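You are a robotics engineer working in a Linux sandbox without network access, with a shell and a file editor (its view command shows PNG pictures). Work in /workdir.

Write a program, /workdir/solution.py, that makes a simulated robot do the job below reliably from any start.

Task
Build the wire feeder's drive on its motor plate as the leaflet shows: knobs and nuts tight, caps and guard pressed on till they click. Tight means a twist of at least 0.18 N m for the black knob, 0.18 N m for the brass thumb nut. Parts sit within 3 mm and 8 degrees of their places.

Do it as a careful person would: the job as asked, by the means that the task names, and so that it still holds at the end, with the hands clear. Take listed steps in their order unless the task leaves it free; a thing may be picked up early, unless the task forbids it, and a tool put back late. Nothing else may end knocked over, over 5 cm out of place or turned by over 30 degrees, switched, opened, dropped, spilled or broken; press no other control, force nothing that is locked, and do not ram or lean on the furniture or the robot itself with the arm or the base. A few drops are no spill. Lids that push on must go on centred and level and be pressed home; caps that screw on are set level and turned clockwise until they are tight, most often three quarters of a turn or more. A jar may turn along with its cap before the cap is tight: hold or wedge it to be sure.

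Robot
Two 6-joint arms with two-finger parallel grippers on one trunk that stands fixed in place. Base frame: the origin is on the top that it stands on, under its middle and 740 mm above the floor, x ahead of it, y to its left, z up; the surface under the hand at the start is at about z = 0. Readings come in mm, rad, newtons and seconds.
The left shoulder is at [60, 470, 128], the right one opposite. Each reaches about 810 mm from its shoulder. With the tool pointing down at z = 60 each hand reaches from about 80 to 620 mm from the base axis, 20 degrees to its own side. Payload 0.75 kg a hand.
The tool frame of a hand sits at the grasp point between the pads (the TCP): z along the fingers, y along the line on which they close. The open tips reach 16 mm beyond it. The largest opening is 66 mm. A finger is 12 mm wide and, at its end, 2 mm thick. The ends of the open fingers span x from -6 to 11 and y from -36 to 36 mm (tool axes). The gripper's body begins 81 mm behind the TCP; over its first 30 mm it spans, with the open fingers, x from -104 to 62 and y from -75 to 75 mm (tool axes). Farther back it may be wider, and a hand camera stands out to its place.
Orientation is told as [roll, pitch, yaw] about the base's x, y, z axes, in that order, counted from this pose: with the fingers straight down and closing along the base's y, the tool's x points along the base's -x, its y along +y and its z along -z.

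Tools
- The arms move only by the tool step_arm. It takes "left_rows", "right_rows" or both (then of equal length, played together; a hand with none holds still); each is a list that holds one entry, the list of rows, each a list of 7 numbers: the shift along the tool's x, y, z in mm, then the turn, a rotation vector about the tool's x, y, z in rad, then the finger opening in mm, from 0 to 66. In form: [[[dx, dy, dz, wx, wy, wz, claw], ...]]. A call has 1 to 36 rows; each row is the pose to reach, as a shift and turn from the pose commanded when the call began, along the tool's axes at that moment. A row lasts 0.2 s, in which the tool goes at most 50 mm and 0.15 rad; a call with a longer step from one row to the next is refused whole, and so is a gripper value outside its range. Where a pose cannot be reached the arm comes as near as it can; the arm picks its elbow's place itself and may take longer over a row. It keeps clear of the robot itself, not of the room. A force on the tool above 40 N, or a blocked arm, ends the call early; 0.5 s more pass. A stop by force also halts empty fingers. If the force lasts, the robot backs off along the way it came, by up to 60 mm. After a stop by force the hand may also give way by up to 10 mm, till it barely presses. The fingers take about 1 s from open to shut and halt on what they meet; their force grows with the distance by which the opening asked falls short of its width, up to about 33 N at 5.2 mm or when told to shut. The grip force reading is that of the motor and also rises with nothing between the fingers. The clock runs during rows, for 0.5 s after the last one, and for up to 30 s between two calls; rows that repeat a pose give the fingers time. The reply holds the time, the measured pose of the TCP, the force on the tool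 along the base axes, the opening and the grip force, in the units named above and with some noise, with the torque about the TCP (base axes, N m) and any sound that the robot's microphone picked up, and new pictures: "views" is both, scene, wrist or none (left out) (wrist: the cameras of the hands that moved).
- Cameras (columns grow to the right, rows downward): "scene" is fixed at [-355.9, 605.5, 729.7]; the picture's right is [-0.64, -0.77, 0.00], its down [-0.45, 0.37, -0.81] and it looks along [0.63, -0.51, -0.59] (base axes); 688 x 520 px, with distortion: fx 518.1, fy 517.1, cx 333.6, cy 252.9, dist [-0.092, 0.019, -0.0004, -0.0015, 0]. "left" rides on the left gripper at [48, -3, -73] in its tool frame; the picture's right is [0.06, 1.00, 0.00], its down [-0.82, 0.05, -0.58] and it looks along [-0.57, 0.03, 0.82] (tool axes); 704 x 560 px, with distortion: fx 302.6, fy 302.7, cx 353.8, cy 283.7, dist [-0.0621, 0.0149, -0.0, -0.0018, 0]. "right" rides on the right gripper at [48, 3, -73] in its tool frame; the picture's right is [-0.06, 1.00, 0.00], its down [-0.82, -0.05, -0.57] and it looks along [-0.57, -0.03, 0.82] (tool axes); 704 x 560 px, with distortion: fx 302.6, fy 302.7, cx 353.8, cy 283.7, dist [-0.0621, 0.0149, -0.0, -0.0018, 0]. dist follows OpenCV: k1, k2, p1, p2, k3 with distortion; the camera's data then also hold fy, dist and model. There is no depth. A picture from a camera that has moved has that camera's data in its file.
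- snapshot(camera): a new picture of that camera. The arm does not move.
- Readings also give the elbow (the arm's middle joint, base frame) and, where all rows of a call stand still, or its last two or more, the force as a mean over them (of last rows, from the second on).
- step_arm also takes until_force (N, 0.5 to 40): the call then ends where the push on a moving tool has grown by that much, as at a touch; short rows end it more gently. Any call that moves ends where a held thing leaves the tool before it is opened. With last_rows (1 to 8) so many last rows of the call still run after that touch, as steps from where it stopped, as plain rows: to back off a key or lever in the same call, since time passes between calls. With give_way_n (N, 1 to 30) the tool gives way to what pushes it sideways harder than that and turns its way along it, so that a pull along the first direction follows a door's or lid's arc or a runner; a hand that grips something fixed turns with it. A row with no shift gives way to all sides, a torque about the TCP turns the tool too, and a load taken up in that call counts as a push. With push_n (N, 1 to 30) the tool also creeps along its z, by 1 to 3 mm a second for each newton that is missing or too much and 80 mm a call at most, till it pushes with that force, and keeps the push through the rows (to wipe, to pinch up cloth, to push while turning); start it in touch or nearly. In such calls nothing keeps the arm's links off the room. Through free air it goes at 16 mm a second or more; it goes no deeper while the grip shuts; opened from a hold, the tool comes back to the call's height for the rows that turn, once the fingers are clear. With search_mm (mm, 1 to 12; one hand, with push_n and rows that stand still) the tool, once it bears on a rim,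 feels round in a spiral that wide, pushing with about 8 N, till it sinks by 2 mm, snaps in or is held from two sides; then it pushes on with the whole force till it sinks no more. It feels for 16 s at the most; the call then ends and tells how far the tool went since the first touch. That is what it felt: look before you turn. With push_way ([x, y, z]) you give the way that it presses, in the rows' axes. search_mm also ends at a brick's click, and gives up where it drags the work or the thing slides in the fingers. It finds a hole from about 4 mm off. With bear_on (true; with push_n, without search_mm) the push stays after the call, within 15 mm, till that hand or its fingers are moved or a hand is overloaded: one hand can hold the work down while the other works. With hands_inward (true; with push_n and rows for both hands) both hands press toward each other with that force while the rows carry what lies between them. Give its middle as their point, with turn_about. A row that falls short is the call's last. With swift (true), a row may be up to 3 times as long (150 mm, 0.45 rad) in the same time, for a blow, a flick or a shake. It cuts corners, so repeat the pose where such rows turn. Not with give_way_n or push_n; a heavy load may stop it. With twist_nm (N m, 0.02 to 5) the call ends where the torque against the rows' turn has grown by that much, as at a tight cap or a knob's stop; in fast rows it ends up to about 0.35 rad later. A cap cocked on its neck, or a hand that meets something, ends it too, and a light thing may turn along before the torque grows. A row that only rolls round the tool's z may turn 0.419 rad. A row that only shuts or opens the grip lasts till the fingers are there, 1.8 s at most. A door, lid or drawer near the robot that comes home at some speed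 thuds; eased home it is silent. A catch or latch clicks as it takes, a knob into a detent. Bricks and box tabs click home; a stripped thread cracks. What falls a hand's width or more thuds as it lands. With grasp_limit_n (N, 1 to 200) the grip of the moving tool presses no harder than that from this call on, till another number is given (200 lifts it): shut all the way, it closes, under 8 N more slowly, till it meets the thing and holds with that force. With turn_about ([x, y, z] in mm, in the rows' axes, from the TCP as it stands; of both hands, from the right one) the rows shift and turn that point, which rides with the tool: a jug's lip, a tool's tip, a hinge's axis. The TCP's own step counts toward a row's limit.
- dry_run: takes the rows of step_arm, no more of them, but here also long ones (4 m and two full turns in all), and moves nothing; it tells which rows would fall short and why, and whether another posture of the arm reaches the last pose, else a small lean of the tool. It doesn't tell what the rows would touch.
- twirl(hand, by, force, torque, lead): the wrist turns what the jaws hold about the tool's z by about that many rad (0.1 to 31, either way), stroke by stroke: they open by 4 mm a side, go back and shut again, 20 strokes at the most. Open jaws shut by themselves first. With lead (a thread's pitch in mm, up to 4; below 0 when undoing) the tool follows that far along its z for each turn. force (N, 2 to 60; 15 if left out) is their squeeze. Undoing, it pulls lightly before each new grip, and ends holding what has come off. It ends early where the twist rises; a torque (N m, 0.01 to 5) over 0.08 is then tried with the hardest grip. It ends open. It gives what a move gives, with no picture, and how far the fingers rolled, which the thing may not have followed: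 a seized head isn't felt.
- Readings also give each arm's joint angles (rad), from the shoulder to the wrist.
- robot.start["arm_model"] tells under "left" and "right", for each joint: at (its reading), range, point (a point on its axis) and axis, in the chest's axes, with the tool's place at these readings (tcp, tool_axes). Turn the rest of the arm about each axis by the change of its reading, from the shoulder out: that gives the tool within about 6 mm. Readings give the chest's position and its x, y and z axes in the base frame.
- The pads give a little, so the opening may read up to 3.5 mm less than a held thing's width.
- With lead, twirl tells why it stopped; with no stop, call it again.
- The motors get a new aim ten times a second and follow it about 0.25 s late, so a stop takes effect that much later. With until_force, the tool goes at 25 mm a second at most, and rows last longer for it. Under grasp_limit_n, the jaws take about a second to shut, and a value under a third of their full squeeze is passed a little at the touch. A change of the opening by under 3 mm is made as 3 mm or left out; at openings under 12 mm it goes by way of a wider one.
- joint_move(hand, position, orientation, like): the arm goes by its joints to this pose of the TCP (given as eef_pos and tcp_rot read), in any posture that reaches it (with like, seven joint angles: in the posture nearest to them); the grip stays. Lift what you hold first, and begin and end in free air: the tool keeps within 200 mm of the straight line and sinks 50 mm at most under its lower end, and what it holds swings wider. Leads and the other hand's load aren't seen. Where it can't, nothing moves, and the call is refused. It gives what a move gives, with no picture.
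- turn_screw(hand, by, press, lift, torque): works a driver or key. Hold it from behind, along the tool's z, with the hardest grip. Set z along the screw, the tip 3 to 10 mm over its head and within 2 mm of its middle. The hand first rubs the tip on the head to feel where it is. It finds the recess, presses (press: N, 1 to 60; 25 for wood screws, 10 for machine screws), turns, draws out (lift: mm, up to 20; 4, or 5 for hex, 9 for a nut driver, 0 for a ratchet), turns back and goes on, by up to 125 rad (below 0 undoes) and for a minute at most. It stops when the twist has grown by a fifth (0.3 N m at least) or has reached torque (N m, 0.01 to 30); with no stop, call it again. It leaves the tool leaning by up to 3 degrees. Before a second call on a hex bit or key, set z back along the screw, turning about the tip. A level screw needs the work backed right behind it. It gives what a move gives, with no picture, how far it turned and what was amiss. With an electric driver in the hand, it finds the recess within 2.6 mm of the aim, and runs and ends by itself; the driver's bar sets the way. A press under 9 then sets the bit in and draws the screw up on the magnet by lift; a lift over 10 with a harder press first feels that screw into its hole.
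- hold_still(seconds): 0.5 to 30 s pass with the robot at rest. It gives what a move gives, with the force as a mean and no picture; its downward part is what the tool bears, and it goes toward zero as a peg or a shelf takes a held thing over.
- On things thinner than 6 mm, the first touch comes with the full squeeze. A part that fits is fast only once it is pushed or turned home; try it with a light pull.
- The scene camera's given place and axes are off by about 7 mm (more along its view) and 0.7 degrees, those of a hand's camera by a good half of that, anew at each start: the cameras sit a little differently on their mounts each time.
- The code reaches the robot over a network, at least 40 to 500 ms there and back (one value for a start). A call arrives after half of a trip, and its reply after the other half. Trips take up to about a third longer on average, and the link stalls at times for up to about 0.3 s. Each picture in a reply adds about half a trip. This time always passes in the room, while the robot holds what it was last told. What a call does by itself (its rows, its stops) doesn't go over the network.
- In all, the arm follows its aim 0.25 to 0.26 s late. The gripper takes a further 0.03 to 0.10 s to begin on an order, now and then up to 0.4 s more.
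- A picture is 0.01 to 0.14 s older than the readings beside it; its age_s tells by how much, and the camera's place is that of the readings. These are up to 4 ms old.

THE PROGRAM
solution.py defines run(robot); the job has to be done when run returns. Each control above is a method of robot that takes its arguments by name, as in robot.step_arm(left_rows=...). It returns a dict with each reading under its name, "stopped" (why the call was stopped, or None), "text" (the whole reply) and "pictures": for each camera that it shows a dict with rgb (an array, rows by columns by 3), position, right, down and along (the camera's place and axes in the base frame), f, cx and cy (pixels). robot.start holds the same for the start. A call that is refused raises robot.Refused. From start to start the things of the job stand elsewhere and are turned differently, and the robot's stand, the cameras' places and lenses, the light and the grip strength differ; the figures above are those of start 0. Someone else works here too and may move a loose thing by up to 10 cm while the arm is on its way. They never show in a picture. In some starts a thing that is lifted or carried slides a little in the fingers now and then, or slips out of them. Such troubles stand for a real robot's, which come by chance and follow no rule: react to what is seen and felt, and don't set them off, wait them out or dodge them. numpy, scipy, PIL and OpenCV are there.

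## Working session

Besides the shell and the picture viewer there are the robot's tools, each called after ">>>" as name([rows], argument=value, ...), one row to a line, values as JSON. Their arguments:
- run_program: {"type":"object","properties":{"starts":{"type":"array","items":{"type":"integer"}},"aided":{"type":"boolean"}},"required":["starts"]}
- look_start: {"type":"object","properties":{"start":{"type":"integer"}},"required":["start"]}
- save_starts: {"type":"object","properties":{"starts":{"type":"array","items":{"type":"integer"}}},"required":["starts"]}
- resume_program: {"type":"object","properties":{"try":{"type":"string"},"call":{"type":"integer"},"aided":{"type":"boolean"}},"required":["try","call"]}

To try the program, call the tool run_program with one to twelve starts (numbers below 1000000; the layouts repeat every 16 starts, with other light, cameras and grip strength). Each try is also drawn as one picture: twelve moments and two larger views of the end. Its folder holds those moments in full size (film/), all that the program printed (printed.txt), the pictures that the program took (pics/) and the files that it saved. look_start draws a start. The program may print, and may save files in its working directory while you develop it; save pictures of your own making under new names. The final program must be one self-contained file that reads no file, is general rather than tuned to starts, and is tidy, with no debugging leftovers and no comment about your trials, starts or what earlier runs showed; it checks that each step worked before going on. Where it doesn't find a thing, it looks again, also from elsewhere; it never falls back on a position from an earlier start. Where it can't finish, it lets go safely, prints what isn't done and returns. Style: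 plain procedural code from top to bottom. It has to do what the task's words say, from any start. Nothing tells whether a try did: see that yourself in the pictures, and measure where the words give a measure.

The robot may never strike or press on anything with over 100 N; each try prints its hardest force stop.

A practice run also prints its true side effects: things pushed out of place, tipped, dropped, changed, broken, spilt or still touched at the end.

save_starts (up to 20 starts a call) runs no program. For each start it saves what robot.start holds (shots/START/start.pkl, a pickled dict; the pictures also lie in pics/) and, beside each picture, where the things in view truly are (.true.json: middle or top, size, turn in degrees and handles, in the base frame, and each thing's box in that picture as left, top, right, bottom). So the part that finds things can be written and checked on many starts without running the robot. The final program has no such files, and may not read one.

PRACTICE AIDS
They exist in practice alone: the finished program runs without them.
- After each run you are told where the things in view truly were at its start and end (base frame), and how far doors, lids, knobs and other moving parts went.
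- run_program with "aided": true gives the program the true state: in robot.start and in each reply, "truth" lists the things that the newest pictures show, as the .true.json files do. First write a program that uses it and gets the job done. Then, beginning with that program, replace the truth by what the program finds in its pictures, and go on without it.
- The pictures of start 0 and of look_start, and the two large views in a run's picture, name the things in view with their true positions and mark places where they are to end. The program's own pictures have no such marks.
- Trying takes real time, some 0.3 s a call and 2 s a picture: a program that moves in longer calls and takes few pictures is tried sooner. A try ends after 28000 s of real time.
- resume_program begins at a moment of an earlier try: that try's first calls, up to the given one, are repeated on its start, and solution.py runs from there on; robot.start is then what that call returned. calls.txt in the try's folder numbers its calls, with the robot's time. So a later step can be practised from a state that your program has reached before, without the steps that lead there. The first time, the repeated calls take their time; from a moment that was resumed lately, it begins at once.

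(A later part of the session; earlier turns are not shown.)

```bash
cd /workdir && cat src/40_arm.py src/50_calibrate.py
```

```text
# ---------------------------------------------------------------- the arms

UPPER_ARM, FOREARM, WRIST = 305.9, 300.0, 200.0
LOWEST_JOINTS = np.array([-2.95, -1.55, 0.25, -2.9, 0.05, -2.95])
HIGHEST_JOINTS = np.array([2.95, 1.37, 2.82, 2.9, 2.14, 2.95])
DOWN = pose(rotation=np.diag([-1.0, 1.0, -1.0]))
MIRROR = np.diag([1.0, -1.0, 1.0, 1.0])
OPEN = 66.0

# How far each flaw of an arm may go: joint zeros, sag, lean of the base, link lengths, the camera's seat.
FLAW_DOUBT = np.r_[[0.045] * 6, [0.015] * 3, [0.012] * 2, [2.0] * 2, [3.5] * 3, [0.006] * 3]
NO_FLAWS = np.zeros(len(FLAW_DOUBT))
# A fine move starts this far from its goal, so that friction always holds the joints on the same side.
RUN_IN = np.array([0.007, -0.012, -0.014, -0.012, 0.016, 0.010])
# How hard each joint pulls toward its aim (N m for a rad), and how far off it friction alone can hold it (rad).
STIFFNESS = np.array([55.0, 160.0, 163.0, 35.0, 78.0, 6.0])
FRICTION = np.array([0.005, 0.005, 0.007, 0.003, 0.012, 0.008])


def new_hand(robot, name, last_seen):
    hand = dict(robot=robot, name=name, side=1 if name == "left" else -1, reading=robot.start,
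                claw=OPEN, flaws=NO_FLAWS, held=None, backed=np.zeros(6), heard="", last_seen=last_seen)
    hand["shoulder"] = np.array([60.0, 470.0 * hand["side"], 128.0])
    hand["mount"] = inverse(read_tool(hand)) @ given_camera(robot.start["pictures"][name])
    return hand


def read(hand, name):
    return hand["reading"][hand["name"] + "_" + name]


def read_tool(hand):
    return pose(read(hand, "eef_pos"), Rotation.from_euler("xyz", read(hand, "tcp_rot")).as_matrix()) @ DOWN


def given_camera(picture):
    left, _, right = np.linalg.svd(np.array([picture["right"], picture["down"], picture["along"]], float).T)
    return pose(picture["position"], left @ right)


def hinge(axis, angle, length=0.0):
    """A turn about y (axis 1) or z (axis 2), followed by a step along the new z."""
    c, s = np.cos(angle), np.sin(angle)
    if axis == 1:
        return np.array([[c, 0, s, s * length], [0, 1, 0, 0], [-s, 0, c, c * length], [0, 0, 0, 1]])
    return np.array([[c, -s, 0, 0], [s, c, 0, 0], [0, 0, 1, length], [0, 0, 0, 1]])


def tool_at(hand, joints, flaws=NO_FLAWS):
    """The tool's pose at these joint angles; with no flaws, the pose that the robot reads."""
    upper, fore, wrist = np.sin(np.cumsum(joints[[1, 2, 4]]))
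    angles = joints + flaws[:6]
    angles[[1, 2, 4]] += flaws[6:9] * (0.75 * upper + 0.45 * fore + 0.1 * wrist - 0.8, fore + 0.25 * wrist - 1, wrist)
    return (pose(hand["shoulder"], (*flaws[9:11], 0)) @ hinge(2, angles[0]) @ hinge(1, angles[1], UPPER_ARM + flaws[11])
            @ hinge(1, angles[2], FOREARM + flaws[12]) @ hinge(2, angles[3]) @ hinge(1, angles[4])
            @ hinge(2, angles[5], WRIST))


def plain_joints(hand, tool):
    x, y, z = tool[:3, 3] - WRIST * tool[:3, 2] - hand["shoulder"]
    bend = np.arccos(np.clip((x * x + y * y + z * z - UPPER_ARM ** 2 - FOREARM ** 2) / (2 * UPPER_ARM * FOREARM), -1, 1))
    lean = np.arctan2(np.hypot(x, y), z) - np.arctan2(FOREARM * np.sin(bend), UPPER_ARM + FOREARM * np.cos(bend))
    waist = np.arctan2(y, x)
    rest = (hinge(2, waist) @ hinge(1, lean + bend))[:3, :3].T @ tool[:3, :3]
    return np.array([waist, lean, bend, np.arctan2(rest[1, 2], rest[0, 2]), np.arccos(np.clip(rest[2, 2], -1, 1)),
                     np.arctan2(rest[2, 1], -rest[2, 0])])


def joints_now(hand):
    return plain_joints(hand, read_tool(hand))


def joints_for(hand, tool):
    """The joint readings at which the tool truly has this pose."""
    wanted = joints = plain_joints(hand, tool)
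    for _ in range(3):
        joints = wrap(joints + wrap(wanted - plain_joints(hand, tool_at(hand, joints, hand["flaws"]))))
    return joints


def tool_now(hand):
    return tool_at(hand, joints_now(hand), hand["flaws"])


def camera_seat(hand, flaws):
    """The camera's pose in the tool's frame."""
    return pose(flaws[13:16]) @ hand["mount"] @ pose(rotation=flaws[16:19])


def joint_room(hand, tool):
    """How far (rad) the joints stay from their ends at this pose; below 0 it is out of reach."""
    joints = joints_for(hand, tool)
    return min((joints - LOWEST_JOINTS).min(), (HIGHEST_JOINTS - joints).min())


def upright(x, y, z, yaw=0.0, pitch=0.0, roll=0.0):
    """A tool pose with the fingers down; a pitch below 0 points them ahead."""
    return flat(x, y, z, yaw) @ pose(rotation=(0, pitch, 0)) @ pose(rotation=(roll, 0, 0)) @ DOWN


def raised(frame, height):
    return pose((0, 0, height)) @ frame


def between(start, goal, count):
    """So many poses in even steps from one pose to another."""
    change = twist_of(inverse(start) @ goal)
    return [start @ pose(share * change[:3], share * change[3:]) for share in np.arange(1, count + 1) / count]


def aim_for(hand, joints):
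    """The pose to ask for to get these joint readings: joints that back off have to be led by their slack."""
    reach = np.hypot(*(tool_at(hand, joints)[:2, 3] - hand["shoulder"][:2]))
    slack = np.sign(RUN_IN) * (0.007, 0.032 * min(reach / 500, 1), 0.013, 0.006, 0.004, 0.006)
    return tool_at(hand, joints + hand["backed"] * slack)


def send(hand, rows, **options):
    """Plays these rows (shift and turn) with the hand's opening. False if something stopped them."""
    rows = [[*map(float, row), float(hand["claw"])] for row in rows]
    hand["reading"] = hand["robot"].step_arm(**{hand["name"] + "_rows": [rows]}, **options)
    hand["heard"] += str(hand["reading"].get("heard", ""))
    return not hand["reading"]["stopped"]


def still(count=1):
    return np.zeros((count, 6))


def play(hand, path, rest=0, **options):
    """Runs the arm through these joint readings, and waits for so many rows at the last."""
    joints = joints_now(hand)
    aims = [aim_for(hand, joints)]
    for before, after in zip([joints, *path], path):
        hand["backed"] = np.clip(hand["backed"] + np.sign(RUN_IN) * wrap(after - before) / 0.004, 0, 1)
        aim = aim_for(hand, after)
        step = twist_of(inverse(aims[-1]) @ aim)
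        aims += between(aims[-1], aim, 1 + int(max(np.linalg.norm(step[:3]) / 49.5, np.linalg.norm(step[3:]) / 0.149)))
    aims += aims[-1:] * rest
    return all(send(hand, [twist_of(inverse(aims[first]) @ aim) for aim in aims[first + 1:first + 37]], **options)
               for first in range(0, len(aims) - 1, 36))


def arc(hand, start, goal, speed):
    """Joint readings on the way between two; the tool swings round the shoulder and eases in and out."""
    ends = [hinge(2, -joints[0]) @ pose(-hand["shoulder"]) @ tool_at(hand, joints * (1, 1, 1, 1, 1, 0))
            for joints in (start, goal)]
    change, swing = turn_of(inverse(ends[0]) @ ends[1]), goal - start
    length = np.linalg.norm(ends[1][:3, 3] - ends[0][:3, 3]) + abs(swing[0]) * max(abs(end[0, 3]) for end in ends)
    angle = np.linalg.norm(change) + abs(swing[0] - swing[5]) + 0.5 * abs(swing[0])
    count = int(np.ceil(1.3 * max(length / speed, angle / 0.135, 0.5)))
    even = np.arange(1, count + 1) / count
    return [plain_joints(hand, pose(hand["shoulder"]) @ hinge(2, start[0] + share * swing[0])
                         @ pose((1 - share) * ends[0][:3, 3] + share * ends[1][:3, 3],
                                ends[0][:3, :3] @ turn(share * change))
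                         @ hinge(2, start[5] + share * swing[5])) for share in even - 0.045 * np.sin(2 * np.pi * even)]


def joints_within(hand, tool):
    """The joint readings that come nearest to this true pose."""
    def miss(joints):
        return twist_of(inverse(tool) @ tool_at(hand, joints, hand["flaws"])) * (1, 1, 1, 150, 150, 150)

    joints, ends = joints_for(hand, tool), (LOWEST_JOINTS - 0.05, HIGHEST_JOINTS + 0.05)
    if (joints == np.clip(joints, *ends)).all() and np.linalg.norm(miss(joints)) < 2:
        return joints
    return least_squares(miss, np.clip(plain_joints(hand, tool), LOWEST_JOINTS, HIGHEST_JOINTS), bounds=ends, max_nfev=15).x


def go(hand, tool, speed=42.0, rest=0):
    """Brings the tool to about this true pose. False if something stopped it."""
    return play(hand, arc(hand, joints_now(hand), joints_within(hand, tool), speed), rest)


def glide(hand, tool, step=2.5, rest=1, **options):
    """Moves the tool slowly and straight to this true pose. False if something stopped it."""
    ends = read_tool(hand), tool_at(hand, joints_within(hand, tool))
    change = twist_of(inverse(ends[0]) @ ends[1])
    count = 1 + int(max(np.linalg.norm(change[:3]), 100 * np.linalg.norm(change[3:])) / step)
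    return play(hand, [plain_joints(hand, place) for place in between(*ends, count)], rest, **options)


def side_miss(hand, tool, points):
    """How far these points of the tool's frame are, at worst, beside where they would be with the tool at this pose."""
    return np.linalg.norm((carry(tool_now(hand), points) - carry(tool, points))[:, :2], axis=1).max()


def settle(hand, tool, within, tries, points=((0, 0, 16),)):
    """Brings the tool to this true pose, from a little above, until the points are within so many mm of their places."""
    goal, force = joints_within(hand, tool), np.linalg.norm(read(hand, "contact_force"))
    for attempt in range(tries):
        if side_miss(hand, tool, points) < within * (1 + 0.15 * attempt) and abs(tool_now(hand)[2, 3] - tool[2, 3]) < 2.5:
            break
        path = arc(hand, joints_now(hand), goal + RUN_IN, 25.0)
        path += [goal + share * RUN_IN for share in (1, 0.7, 0.45, 0.2, 0)]
        if not play(hand, path, rest=1) or np.linalg.norm(read(hand, "contact_force")) > force + 11:
            return False
    return True


def strain(hand):
    """How far the joints are held off their aims, reckoned from the force and the torque on the resting tool."""
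    joints = joints_now(hand)
    tool, load = tool_at(hand, joints), np.r_[np.divide(read(hand, "mean force"), 1000), read(hand, "moment")]
    moved = [tool_at(hand, joints + step) for step in 0.001 * np.eye(6)]
    levers = np.array([np.r_[(place - tool)[:3, 3], turn_of(place @ inverse(tool))] for place in moved]) / 0.001
    return levers @ load / STIFFNESS


def relax(hand):
    """Brings the arm's aim to where the tool is held, so that the hand won't jump when it lets go."""
    for _ in range(5):
        send(hand, still(4))
        joints, off = joints_now(hand), strain(hand)
        jump, row = (twist_of(inverse(tool_at(hand, joints)) @ tool_at(hand, joints + off - np.clip(off, -held, held)))
                     for held in (FRICTION, FRICTION / 2))
        say('  relax', tool_now(hand)[:3, 3], read(hand, 'mean force'), read(hand, 'moment'), jump[:3])  # dev
        if np.linalg.norm(jump[:3]) < 1.5:
            break
        send(hand, np.outer(np.linspace(0.2, 0.75, 4), row))


def set_claw(hand, width, **options):
    hand["claw"] = float(np.clip(width, 0, OPEN))
    send(hand, still(), **options)
    return read(hand, "width")


def finger_places(tool, width):
    return [tool @ flip @ pose((0, width / 2, 0)) for flip in (np.eye(4), MIRROR)]


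def arm_bodies(hand, joints):
    """The upper arm and the forearm, as (shape, pose)."""
    upper = pose(hand["shoulder"]) @ hinge(2, joints[0]) @ hinge(1, joints[1])
    return [(LIMB, upper), (LIMB, upper @ hinge(1, 0, UPPER_ARM) @ hinge(1, joints[2]) @ pose((0, 0, -45)))]


def look(hand):
    """A picture from the hand's camera, with the readings that belong to it."""
    send(hand, still(), views="wrist")
    return view_of(hand, hand["reading"]["pictures"][hand["name"]])


def view_of(hand, picture):
    view = dict(picture, hand=hand, joints=joints_now(hand), width=read(hand, "width"))
    prepare_edges(view)
    return view


def camera_of(view, flaws=None):
    hand = view["hand"]
    flaws = hand["flaws"] if flaws is None else flaws
    return tool_at(hand, view["joints"], flaws) @ camera_seat(hand, flaws)


def fingers_in(view, margin=0.7):
    """The fingers, as blockers of the view."""
    tool = inverse(camera_seat(view["hand"], view["hand"]["flaws"]))
    return [(FINGER, place, margin) for place in finger_places(tool, view["width"])]


def aiming(hand, target, distance, attitude, row=130):
    """The tool pose, turned as attitude, from which the camera sees the target that far off and in that row."""
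    seat = camera_seat(hand, hand["flaws"])
    spot = carry(seat, distance * unit((0, (row - 280) / 300, 1)))
    return pose(np.asarray(target, float) - attitude[:3, :3] @ spot, attitude[:3, :3])


def drawn_back(tool, distance):
    return tool @ pose((0, 0, -distance))


# ---------------------------------------------------------------- finding the plate, and the arms' flaws from it

def see_fingers(view):
    """The tool's pose in the camera's frame as the fingers show it, and how surely; None if they don't show well."""
    end, *roots = finger_solids()
    shape = make_shape(both_fingers([end], view["width"]), hidden=both_fingers(roots, view["width"]), spacing=1.0)
    guess = inverse(view["hand"]["mount"])
    start, _ = shift_shape(view, shape, guess, lattice(12, 12, 12, 1.5), blur=3.0)
    start, _ = shift_shape(view, shape, start, lattice(1.5, 1.5, 1.5, 0.5), blur=1.5)
    place, support, told = fit_shape(view, shape, guess, [5, 5, 5, .006, .006, .006], (4, 3, 2, 1.5, 1.5), (), start)
    return (place, told) if support > 0.6 else None


def whitener(told, noise):
    """Scales a pose's error to standard deviations, given what a picture told and what the arm adds."""
    spread = np.linalg.inv(told + 1e-3 * np.diag(1 / np.square(noise))) + np.diag(np.square(noise))
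    return np.linalg.cholesky(np.linalg.inv(spread)).T


def note_sighting(job, view, plate=None):
    """Keeps what this view shows of the fingers and of the plate (its pose in the camera's frame, and how surely)."""
    sighting = dict(hand=view["hand"], joints=view["joints"])
    fingers = see_fingers(view)
    if fingers:
        job["sightings"].append(dict(sighting, of="fingers", place=fingers[0],
                                     scale=whitener(fingers[1], [.2, .2, .2, .01, .01, .01])))
    if plate:
        job["sightings"].append(dict(sighting, of="plate", place=plate[0],
                                     scale=whitener(plate[1], [.6, .6, .6, .004, .004, .003])))


def calibrate(job):
    """Fits both arms' flaws and the plate's place to all the sightings."""
    hands, count = job["hands"], len(FLAW_DOUBT)

    def misfits(values):
        flaws = dict(zip(hands, values[3:].reshape(2, count) * FLAW_DOUBT))
        plate = job["plate"] @ flat(10 * values[0], 10 * values[1], 0, 0.05 * values[2])
        rows = [0.01 * values[:3], values[3:]]
        for sighting in job["sightings"]:
            own = flaws[sighting["hand"]["name"]]
            if sighting["of"] == "plate":
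                expected = inverse(camera_of(sighting, own)) @ plate
            else:
                expected = inverse(camera_seat(sighting["hand"], own))
            rows.append(sighting["scale"] @ twist_of(inverse(sighting["place"]) @ expected))
        return np.concatenate(rows)

    values = np.r_[0, 0, 0, np.concatenate([hand["flaws"] / FLAW_DOUBT for hand in hands.values()])]
    values = least_squares(misfits, values, max_nfev=6).x
    values = least_squares(misfits, values, loss="cauchy", f_scale=2.5, max_nfev=6).x
    job["plate"] = job["plate"] @ flat(10 * values[0], 10 * values[1], 0, 0.05 * values[2])
    for hand, flaws in zip(hands.values(), values[3:].reshape(2, count) * FLAW_DOUBT):
        hand["flaws"] = flaws


def fit_plate(view, guess, span):
    """Fits the bare plate, which lies up to span mm from the guess (camera frame)."""
    blockers = fingers_in(view, 2.5)
    start, _ = shift_shape(view, PLATE, guess, lattice(span, span, span / 2, 3.0), blockers, blur=3.0)
    return fit_shape(view, PLATE, start, [30, 30, 30, .08, .08, .08], (14, 12, 10, 8, 6, 4, 3, 2, 1.5, 1.5), blockers)


def spot_plate(view):
    """The middle of the largest grey patch of the plate's size, and the fit of the plate to it if that holds."""
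    camera, free = camera_of(view), ~hidden_pixels(view, fingers_in(view, 4.0))
    light, red, blue = np.moveaxis(tints(view, free), 2, 0)
    grey = free & (blue - red > 0.11) & (blue - red < 0.7) & (blue > 0.05) & (np.abs(light) < 0.55)
    grey = cv2.morphologyEx(grey.astype(np.uint8), cv2.MORPH_OPEN, np.ones((7, 7), np.uint8))
    hint = None
    for patch in patches(grey, 1500)[:3]:
        points = on_level(view, camera, patch[::5], PLATE_HEIGHT)
        middle, size, angle = cv2.minAreaRect(points[:, :2].astype(np.float32))
        if max(size) > 270 or min(size) > 170:
            continue
        hint = np.r_[middle, PLATE_HEIGHT] if hint is None else hint
        if max(size) > 160 and min(size) > 95:
            yaw = np.radians(angle + (90 if size[0] > size[1] else 0))
            fits = [fit_plate(view, inverse(camera) @ flat(*middle, PLATE_HEIGHT, yaw + half), 12) for half in (0, np.pi)]
            place, support, told = max(fits, key=lambda fit: fit[1])
            if support > 0.45:
                return hint, (place, told)
    return hint, None


def plate_poses(hand, middle):
    """Tool poses in reach that show the plate's middle from many sides."""
    bearing = np.arctan2(*(middle - hand["shoulder"])[1::-1])
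    poses = []
    for distance, yaw, pitch, roll in ((290, 0, -0.15, 0), (200, 0, -0.1, 0), (210, 0.8, -0.1, 0.3),
                                       (210, -0.8, -0.1, -0.3), (200, -1.7, 0.1, -0.1), (330, 0, -0.65, 0),
                                       (190, 0, -0.5, 0), (240, 0.3, -0.3, -0.4), (200, 1.6, 0.1, 0.15)):
        for outward in np.arange(0, 0.65, 0.1):
            attitude = flat(0, 0, 0, bearing) @ pose(rotation=(0, -outward, 0)) @ upright(0, 0, 0, yaw, pitch, roll)
            tool = aiming(hand, middle, distance, attitude, row=125)
            if joint_room(hand, tool) > 0.05 and tool[2, 3] > 140:
                poses.append(tool)
                break
    return poses


def stow(hand):
    """Lifts the hand and takes it to its own side."""
    here = tool_now(hand)
    if here[2, 3] < 170:
        go(hand, raised(here, 170 - here[2, 3]))
    return go(hand, upright(330, 450 * hand["side"], 200))


def find_plate(job, hand):
    """Looks over the table from several places till the plate shows whole."""
    for x, y in ((260, 60), (380, 100), (150, 130), (300, 300), (450, 300), (150, 300)):
        tool = upright(x, y * hand["side"], 270, 0, -0.1, -0.25 * hand["side"])
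        for _ in range(3):
            go(hand, tool, rest=1)
            view = look(hand)
            hint, fit = spot_plate(view)
            if fit:
                seen = camera_of(view) @ fit[0]
                job["plate"] = flat(*seen[:2, 3], PLATE_HEIGHT, yaw_of(seen))
                note_sighting(job, view, fit)
                calibrate(job)
                return True
            poses = [] if hint is None else plate_poses(hand, hint)
            if not poses:
                break
            tool = poses[0]
    return False


def learn_arm(job, hand):
    """Views the plate from many sides and learns from that where the tool truly is. True if that worked."""
    good = 0
    for tool in plate_poses(hand, job["plate"][:3, 3]):
        go(hand, tool, rest=2)
        view = look(hand)
        place, support, told = fit_plate(view, inverse(camera_of(view)) @ job["plate"], 12 if good > 1 else 45)
        if support > 0.4:
            good += 1
            note_sighting(job, view, (place, told))
            if good <= 2:
                calibrate(job)
    calibrate(job)
    return good >= 4
```

```bash
cd /workdir && cat src/55_find.py src/60_handle.py src/62_stock.py
```

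```text
# ---------------------------------------------------------------- finding the leaflet and the loose parts

def fixtures(job):
    """All that stands on the table but the loose parts, and bounds round the table for the hands, as (shape, pose)."""
    x, y = job["plate"][:2, 3]
    things = [(MAST, np.eye(4)), (PLATE, job["plate"]), (WALL, flat(x + 540, y)), (WALL, flat(-170, y, 0, np.pi))]
    things += [(WALL, flat(x, y + 790 * side, 0, side * np.pi / 2)) for side in (1, -1)]
    things += [(STAND, flat(*hand["shoulder"][:2])) for hand in job["hands"].values()]
    things += [(part["kind"]["shape"], job["plate"] @ part["place"]) for part in job["mounted"]]
    return things + ([] if job["leaflet"] is None else [(LEAFLET, job["leaflet"])])


def limbs(job, looker):
    """The arms as they stand, but for the hand that looks, as (shape, pose)."""
    things = []
    for hand in job["hands"].values():
        tool = tool_now(hand)
        things += arm_bodies(hand, joints_now(hand))
        if hand is not looker:
            things += [(PALM, tool), *((FINGER, place) for place in finger_places(tool, OPEN))]
        if hand["held"]:
            things.append((hand["held"]["kind"]["shape"], tool @ hand["held"]["place"]))
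    return things


def study(job, view):
    """Adds to the view which pixels show the open table, and their colours."""
    view["camera"] = camera_of(view)
    back = inverse(view["camera"])
    view["blockers"] = fingers_in(view, 2.0) + [(shape, back @ place, 2.5) for shape, place in
                                                fixtures(job) + (view.get("limbs") or limbs(job, view["hand"]))]
    view["free"] = ~hidden_pixels(view, view["blockers"])
    view["tints"] = tints(view, view["free"])
    view["shares"] = colour_shares(view["tints"], view["free"])
    return view


def spot_leaflet(job, views):
    """The pose behind the plate at which the leaflet agrees best with all these views, or None."""
    def fit(view, place, reaches):
        seen = inverse(camera_of(view)) @ place
        seen, support, _ = fit_shape(view, LEAFLET, seen, [10, 10, 2, .005, .005, .03], reaches, fingers_in(view, 3.0))
        return flat(*(camera_of(view) @ seen)[:2, 3], 0, yaw_of(camera_of(view) @ seen)), support

    x, places = job["plate"][0, 3] + 270, []
    for view in sorted(views, key=lambda view: -camera_of(view)[0, 2])[:2]:
        camera = camera_of(view)
        for y in np.arange(-240, 241, 80):
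            tries = [shift_shape(view, LEAFLET, inverse(camera) @ flat(x, y, 0, yaw), lattice(108, 42, 0, 6),
                                 fingers_in(view, 3.0), 3.0) for yaw in np.arange(-0.3, 0.31, 0.03)]
            places.append(fit(view, camera @ max(tries, key=lambda found: found[1])[0], (6, 4, 3, 2))[0])
    supports = [sorted(fit(view, place, (6, 4, 2))[1] for view in views) for place in places]
    best = np.argmax(np.sum(supports, 1))
    return places[best] if supports[best][-1] > 0.45 else None


def silhouette(view, kind, place):
    """Pixels spread over the part (camera frame) and over a ring round it, with the colour due there or 'ring'."""
    coats = sorted(kind["solids"], key=lambda solid: -np.linalg.norm(carry(place, solid[0].mean(0))))
    coats += kind["coats"] if inverse(place)[2, 3] > kind["height"] else ()
    outlines = [pixels(view, carry(place, corners)) for corners, _ in coats]
    spots = np.vstack(outlines)
    step = np.sqrt(np.prod(np.ptp(spots, axis=0)) / 900)
    corner = spots.min(0) - 5 * step
    canvas = np.zeros((np.ptp(spots, axis=0)[::-1] / step + 11).astype(int), np.uint8)
    names = ["ring", *dict.fromkeys(colour for _, colour in coats)]
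    for outline, (_, colour) in zip(outlines, coats):
        hull = cv2.convexHull(np.round(16 * (outline - corner) / step).astype(np.int32))
        cv2.fillConvexPoly(canvas, hull, names.index(colour), shift=4)
    gap = cv2.distanceTransform((canvas == 0).astype(np.uint8), cv2.DIST_L2, 3)
    masks = [(gap > 0.9) & (gap < 4.1)] + [canvas == number for number in range(1, len(names))]
    return {name: corner + step * np.argwhere(mask)[::2, ::-1] for name, mask in zip(names, masks)}


def match_colours(view, kind, place, shifts):
    """The part's pose after the best of these shifts (base frame), how well its colours agree, and its share in view."""
    back = inverse(view["camera"])
    spots, middle = silhouette(view, kind, back @ place), carry(place, kind["middle"])
    moves = pixels(view, carry(back, middle + shifts)) - pixels(view, carry(back, middle))

    def total(image, name):
        return cv2.remap(image, *np.float32(spots[name] + moves[:, None]).transpose(2, 0, 1), cv2.INTER_NEAREST).sum(1)

    colours = [name for name in spots if name != "ring" and len(spots[name])]
    agree = sum(total(view["shares"][name], name) for name in colours)
    shown = sum(total(view["free"].view(np.uint8), name) for name in colours)
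    spill = total(view["shares"]["any"], "ring")
    area = sum(len(spots[name]) for name in colours)
    scores = agree / (0.8 * shown + 0.2 * area + 1.5 * spill)
    best = scores.argmax()
    return pose(shifts[best]) @ place, scores[best], shown[best] / area


def main_colours(kind):
    return {colour for _, colour in (kind["solids"][0], *kind["coats"])}


def colour_peaks(view, kind):
    """The places on the table round which the picture shows much of this kind's colours."""
    grid = np.stack(np.meshgrid(np.arange(-160, 720, 4.0), np.arange(-680, 680, 4.0), 0.0), -1)[:, :, 0]
    seen = carry(inverse(view["camera"]), grid + (0, 0, kind["middle"][2]))
    spots = pixels(view, seen)
    near = in_frame(view, spots, 0) & (seen[..., 2] > 0.45 * np.linalg.norm(seen, axis=2))
    near &= np.linalg.norm(seen, axis=2) < 3 * view["camera"][2, 3]
    share = np.max([view["shares"][colour] for colour in main_colours(kind)], 0)
    heap = cv2.GaussianBlur(sample(cv2.blur(share, (3, 3)), spots) * near, (0, 0), kind["size"] / 16)
    wide = cv2.GaussianBlur(heap, (0, 0), kind["size"] / 6)
    peaks = grid[(heap == cv2.dilate(heap, np.ones((5, 5)))) & (heap > 0.12) & (heap > 1.5 * wide)]
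    return peaks[(peaks[:, 0] > -130) & (peaks[:, 0] < 675) & (np.abs(peaks[:, 1]) < 630)]


def fit_loose(view, kind, place):
    """Fits a part that rests on the table to the edges; gives a record of it with the merit of the fit.

    Bright metal mirrors the table's colour, so very clear edges make up for a poor match of the colours.
    """
    back = inverse(view["camera"])
    scale = view["f"] / np.linalg.norm(carry(back, place[:3, 3]))
    reaches = np.maximum(np.array([2.5, 2.0, 1.2, 0.8, 0.6]) * scale, 1.5)
    doubt = [4, 4, 1.5, .008, .008, 0.15 if kind["period"] else 0.001]
    starts = [back @ place]
    if kind is GUARD:
        starts += [starts[0] @ pose((0, along, 0)) for along in (-12, -8, -4, 4, 8, 12)]
    seen, support, _ = max((fit_shape(view, kind["shape"], start, doubt, reaches, view["blockers"]) for start in starts),
                           key=lambda fit: fit[1])
    place, colour, shown = match_colours(view, kind, view["camera"] @ seen, np.zeros((1, 3)))
    merit = max(colour, support - 0.2) * (0.4 + support)
    return dict(kind=kind, place=place, merit=merit, support=support, shown=shown, clarity=shown ** 3 * scale)


def superfluous(job, part):
    """Whether all the parts of this one's kind are accounted for elsewhere, and better."""
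    worse = [other for other in job["loose"] if other["kind"] is part["kind"]
             and (other["merit"] < part["merit"] or same_spot(part, other))]
    return surplus(job, part["kind"]) >= len(worse)


def spot_parts(job, view, expected):
    """The loose parts that the view shows; expected are (kind, pose) at which to look in any case."""
    found = [fit_loose(view, kind, place) for kind, place in expected]
    for kind in KINDS:
        shifts = lattice(0.3 * kind["size"], 0.3 * kind["size"], 0, kind["size"] / 30)
        for peak in colour_peaks(view, kind):
            yaws = np.arange(0, kind["period"], np.radians(10)) if kind["period"] else [0.0]
            tries = [match_colours(view, kind, flat(*peak, yaw) @ pose(-kind["middle"] * (1, 1, 0)), shifts)
                     for yaw in yaws]
            tries.sort(key=lambda entry: -entry[1])
            other_way = [entry for entry in tries if abs(yaw_of(inverse(tries[0][0]) @ entry[0])) > 2]
            for place, colour, shown in tries[:1] + other_way[:kind["period"] > 4]:
                if colour > (0.28 if kind is PRESSURE_ROLL else 0.4) and shown > 0.4:
                    found.append(fit_loose(view, kind, place))
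    found = [part for number, part in enumerate(found)
             if part["merit"] > 0.4 and part["shown"] > (0.4 if number < len(expected) else 0.55)]
    parts = []
    for part in sorted(found, key=lambda part: 0.3 * superfluous(job, part) - part["merit"]):
        if not any(same_spot(part, other) for other in parts):
            parts.append(part)
    return parts


def middle_of(part):
    return carry(part["place"], part["kind"]["middle"])


def same_spot(part, other):
    """Whether two records claim the same room on the table."""
    offset = middle_of(part) - middle_of(other)
    return (any((np.abs(offset @ one["place"][:3, :3]) < one["kind"]["half"] + 4)[:2].all() for one in (part, other))
            or clearance(*([(one["kind"]["shape"], one["place"])] for one in (part, other)), 0.0) < -3)


def take_stock(job, view):
    """Brings the list of loose parts up to date with this view. Returns the parts that it shows."""
    back, expected, gone = inverse(study(job, view)["camera"]), [], []
    for part in job["loose"]:
        seen = carry(back, middle_of(part))
        if on_table(part["place"]) and in_frame(view, pixels(view, seen)) and 0 < seen[2] < np.linalg.norm(seen) < 420:
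            place, colour, shown = match_colours(view, part["kind"], part["place"], lattice(8, 8, 0, 2))
            expected += [(part["kind"], place), (part["kind"], part["place"])] * int(colour > 0.2 and shown > 0.4)
            gone += [part] * int(shown > 0.9 and (colour < 0.2 or view["f"] / np.linalg.norm(seen) > part["clarity"]))
    found, kept = spot_parts(job, view, expected), []
    for part in job["loose"]:
        rivals = [other["clarity"] for other in found if same_spot(part, other)]
        if part["clarity"] > 1.5 * max(rivals) if rivals else not any(part is other for other in gone):
            kept.append(part)
    job["loose"] = kept + [part for part in found if not any(same_spot(part, other) for other in kept)]
    return found


STATIONS = ((260, 60, 270, 0, -0.75), (380, 290, 300, 0, -0.25), (260, 300, 310, 0, 0), (100, 270, 310, 0, 0.12))
OTHER_STATIONS = ((420, 120, 220, 0, -0.3), (230, 40, 200, -1.2, 0), (160, 200, 200, -1.5, -0.1), (330, 500, 230, 0, 0),
                  (470, 420, 220, 0, -0.3))
FRONT_STATIONS = ((240, 130, 300, -0.3, -0.85), (250, 230, 300, -0.5, -0.7))


def survey(job, stations):
    """Yields pictures of the table, taken by each hand from these (x, y, z, yaw, pitch) on its own side."""
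    for hand in job["hands"].values():
        clear_way(job, hand)
        hand["claw"] = OPEN
        for x, y, z, yaw, pitch in stations:
            travel(job, hand, upright(x, y * hand["side"], z, yaw * hand["side"], pitch))
            yield dict(look(hand), limbs=limbs(job, hand))


# ---------------------------------------------------------------- moving among the things

def obstacles(job, but=None):
    return fixtures(job) + [(part["kind"]["shape"], part["place"]) for part in job["loose"] if part is not but]


def hand_bodies(tool, width, held=None):
    """The hand and what it holds, as (shape, pose)."""
    bodies = [(PALM, tool), *((FINGER, place) for place in finger_places(tool, width))]
    return bodies + ([(held["kind"]["shape"], tool @ held["place"])] if held else [])


def lowest(bodies):
    return min(carry(place, shape["corners"])[:, 2].min() for shape, place in bodies)


def travel(job, hand, goal, rest=0):
    """Takes the hand up, over everything that stands in the way, and down to this pose. False if it didn't get there."""
    here, things = tool_now(hand), obstacles(job)
    width = hand["held"]["width"] if hand["held"] else hand["claw"]

    def legs(stations, speed):
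        ends = [joints_within(hand, tool) for tool in stations]
        return [arc(hand, start, end, speed) for start, end in zip(ends, ends[1:]) if np.abs(end - start).max() > 0.002]

    def room(stations):
        gap = 20.0
        for joints in sum(legs(stations, 30.0), [joints_within(hand, stations[0])]):
            gap = clearance(hand_bodies(tool_at(hand, joints, hand["flaws"]), width, hand["held"]), things, gap)
        return gap

    best = None
    for height, corner in product(np.arange(max(85, min(here[2, 3], goal[2, 3])), 330, 15), (None, (290, 270), (150, 240))):
        start, end = (raised(tool, max(0, height - tool[2, 3])) for tool in (here, goal))
        stations = [start, pose((corner[0], corner[1] * hand["side"], height), end[:3, :3]), end] if corner else [start, end]
        gap = room(stations)
        if best is None or gap > best[0] + 0.5:
            best = gap, stations
        if best[0] > 19:
            break
    if best[0] < min(-3, room(best[1][:1]) - 1):
        say('no way', goal[:3, 3], best[0])  # dev
        return False
    return play(hand, [joints for leg in legs([here, *best[1], goal], 42.0) for joints in leg + leg[-1:]], rest)


def back_off(hand, distance):
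    return glide(hand, drawn_back(tool_now(hand), distance), 7.0, rest=0)


def park(job, hand):
    hand["claw"] = hand["claw"] if hand["held"] else OPEN
    home = upright(330, 450 * hand["side"], 200)
    return np.linalg.norm(tool_now(hand)[:3, 3] - home[:3, 3]) < 30 or travel(job, hand, home)


def grasp_on(kind, yaw, pitch=0.0, roll=0.0):
    """The tool's pose in the part's frame, with the fingertips at its grip."""
    return pose(kind["grip"]) @ upright(0, 0, 0, yaw, pitch, roll) @ pose((-kind["bite"], 0, -16))


def skew(pinch, place, yaw):
    """By what angle the fingers of a hand at this yaw miss the sides that the pinch takes on a part at this pose."""
    return np.arccos(min(np.linalg.norm(flat(0, 0, 0, yaw)[:3, 1] @ place[:3, :3] * pinch["axes"]), 1))


def grasp_yaws(kind):
    return [yaw for yaw in np.radians(np.arange(0, 360, 10)) if skew(kind, np.eye(4), yaw) < 0.01]


def ease(hand, tool):
    """How comfortably the arm takes this pose and one a little above it; below 0 it can't."""
    return min(joint_room(hand, tool), joint_room(hand, raised(tool, 40)) + 0.05)


def rate(hand, tool, width, things, wanted):
    """How good a grasping pose is: room for the fingers first, then comfort. None if it is out of the question."""
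    comfort, joints, mast = ease(hand, tool), joints_for(hand, tool), [(MAST, np.eye(4))]
    if (comfort < 0.08 or lowest([(PALM, tool)]) < 4 or clearance([(PALM, tool)], mast, 3.0) < 3
            or clearance(arm_bodies(hand, joints)[1:], mast, 0.0) < -8):
        return None
    gap = clearance(hand_bodies(tool, width), things, wanted)
    return None if gap < -3 else gap - wanted + min(comfort, 0.5) - 0.15 * abs(joints[5])


# ---------------------------------------------------------------- keeping track of the loose parts

def clear_way(job, hand):
    """Gets the other hand out of this one's way."""
    for other in job["hands"].values():
        if other is not hand:
            park(job, other)


def strike(job, part):
    job["loose"] = [other for other in job["loose"] if other is not part]


def view_spot(job, target, distance, slant=-0.1):
    """A picture of this spot from a side that hasn't been tried, or None if no hand gets there."""
    things, options = obstacles(job), []
    for hand in job["hands"].values():
        for yaw in np.radians(np.arange(0, 360, 30)):
            for pitch in (0.0, -0.3, -0.6, 0.25):
                tool = aiming(hand, target, distance, upright(0, 0, 0, yaw, pitch), row=170)
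                rating = None if hand["held"] or tool[2, 3] < 70 else rate(hand, tool, OPEN, things, 15.0)
                if rating is None:
                    continue
                camera = tool @ camera_seat(hand, hand["flaws"])
                back = inverse(camera)
                hidden = blocked(carry(back, target + circle(25, 0, corners=8)),
                                 [(shape, back @ place, 2.0) for shape, place in fixtures(job)]).mean()
                known = sum(max(0, 1 - np.linalg.norm(camera[:3, 3] - eye) / 150) for eye in job["viewpoints"][-12:])
                way = np.linalg.norm(tool[:3, 3] - tool_now(hand)[:3, 3]) / 1000
                options.append((rating - 4 * hidden - known - way - 0.8 * abs(pitch - slant), hand, tool))
    for _, hand, tool in sorted(options, key=lambda option: -option[0])[:4]:
        clear_way(job, hand)
        hand["claw"] = OPEN
        if travel(job, hand, tool, rest=1):
            view = look(hand)
            job["viewpoints"].append(camera_of(view)[:3, 3])
            return view
    return None


def look_at(job, target, distance=170.0):
    """Takes stock round this spot. Returns the parts that show there."""
    view = view_spot(job, target, distance)
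    found = take_stock(job, view) if view else []
    say('look_at', view and view['hand']['name'], target, [(p['kind']['name'], middle_of(p)[:2].round().tolist(), round(p['merit'], 2)) for p in found if np.linalg.norm(middle_of(p) - target) < 60])  # dev
    return found


def look_again(job, part):
    """Replaces a record by what a close look at its spot shows."""
    part["clarity"] = 0.0
    found = look_at(job, middle_of(part))
    strike(job, part)
    for other in found:
        other["checked"] = other["clarity"] > 1.2 or same_spot(part, other)


def surplus(job, kind):
    """How many more parts of this kind are on record than the leaflet calls for."""
    held = [hand["held"] for hand in job["hands"].values() if hand["held"]]
    return (sum(part["kind"] is kind for part in job["loose"] + job["mounted"] + held)
            - sum(seat["kind"] is kind for step in leaflet_steps() for seat in step))


def clear_doubts(job, kinds):
    """Looks closely at each record of these kinds that is weak, or of a kind that was counted too often."""
    for _ in range(14):
        missing = any(surplus(job, kind) < 0 for kind in kinds)
        doubtful = [part for part in job["loose"] if part["kind"] in kinds and not part.get("checked") and
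                    (surplus(job, part["kind"]) > 0 or part["merit"] < (0.75 if missing else 0.5))]
        if not doubtful:
            return
        look_again(job, min(doubtful, key=lambda part: part["merit"]))
```

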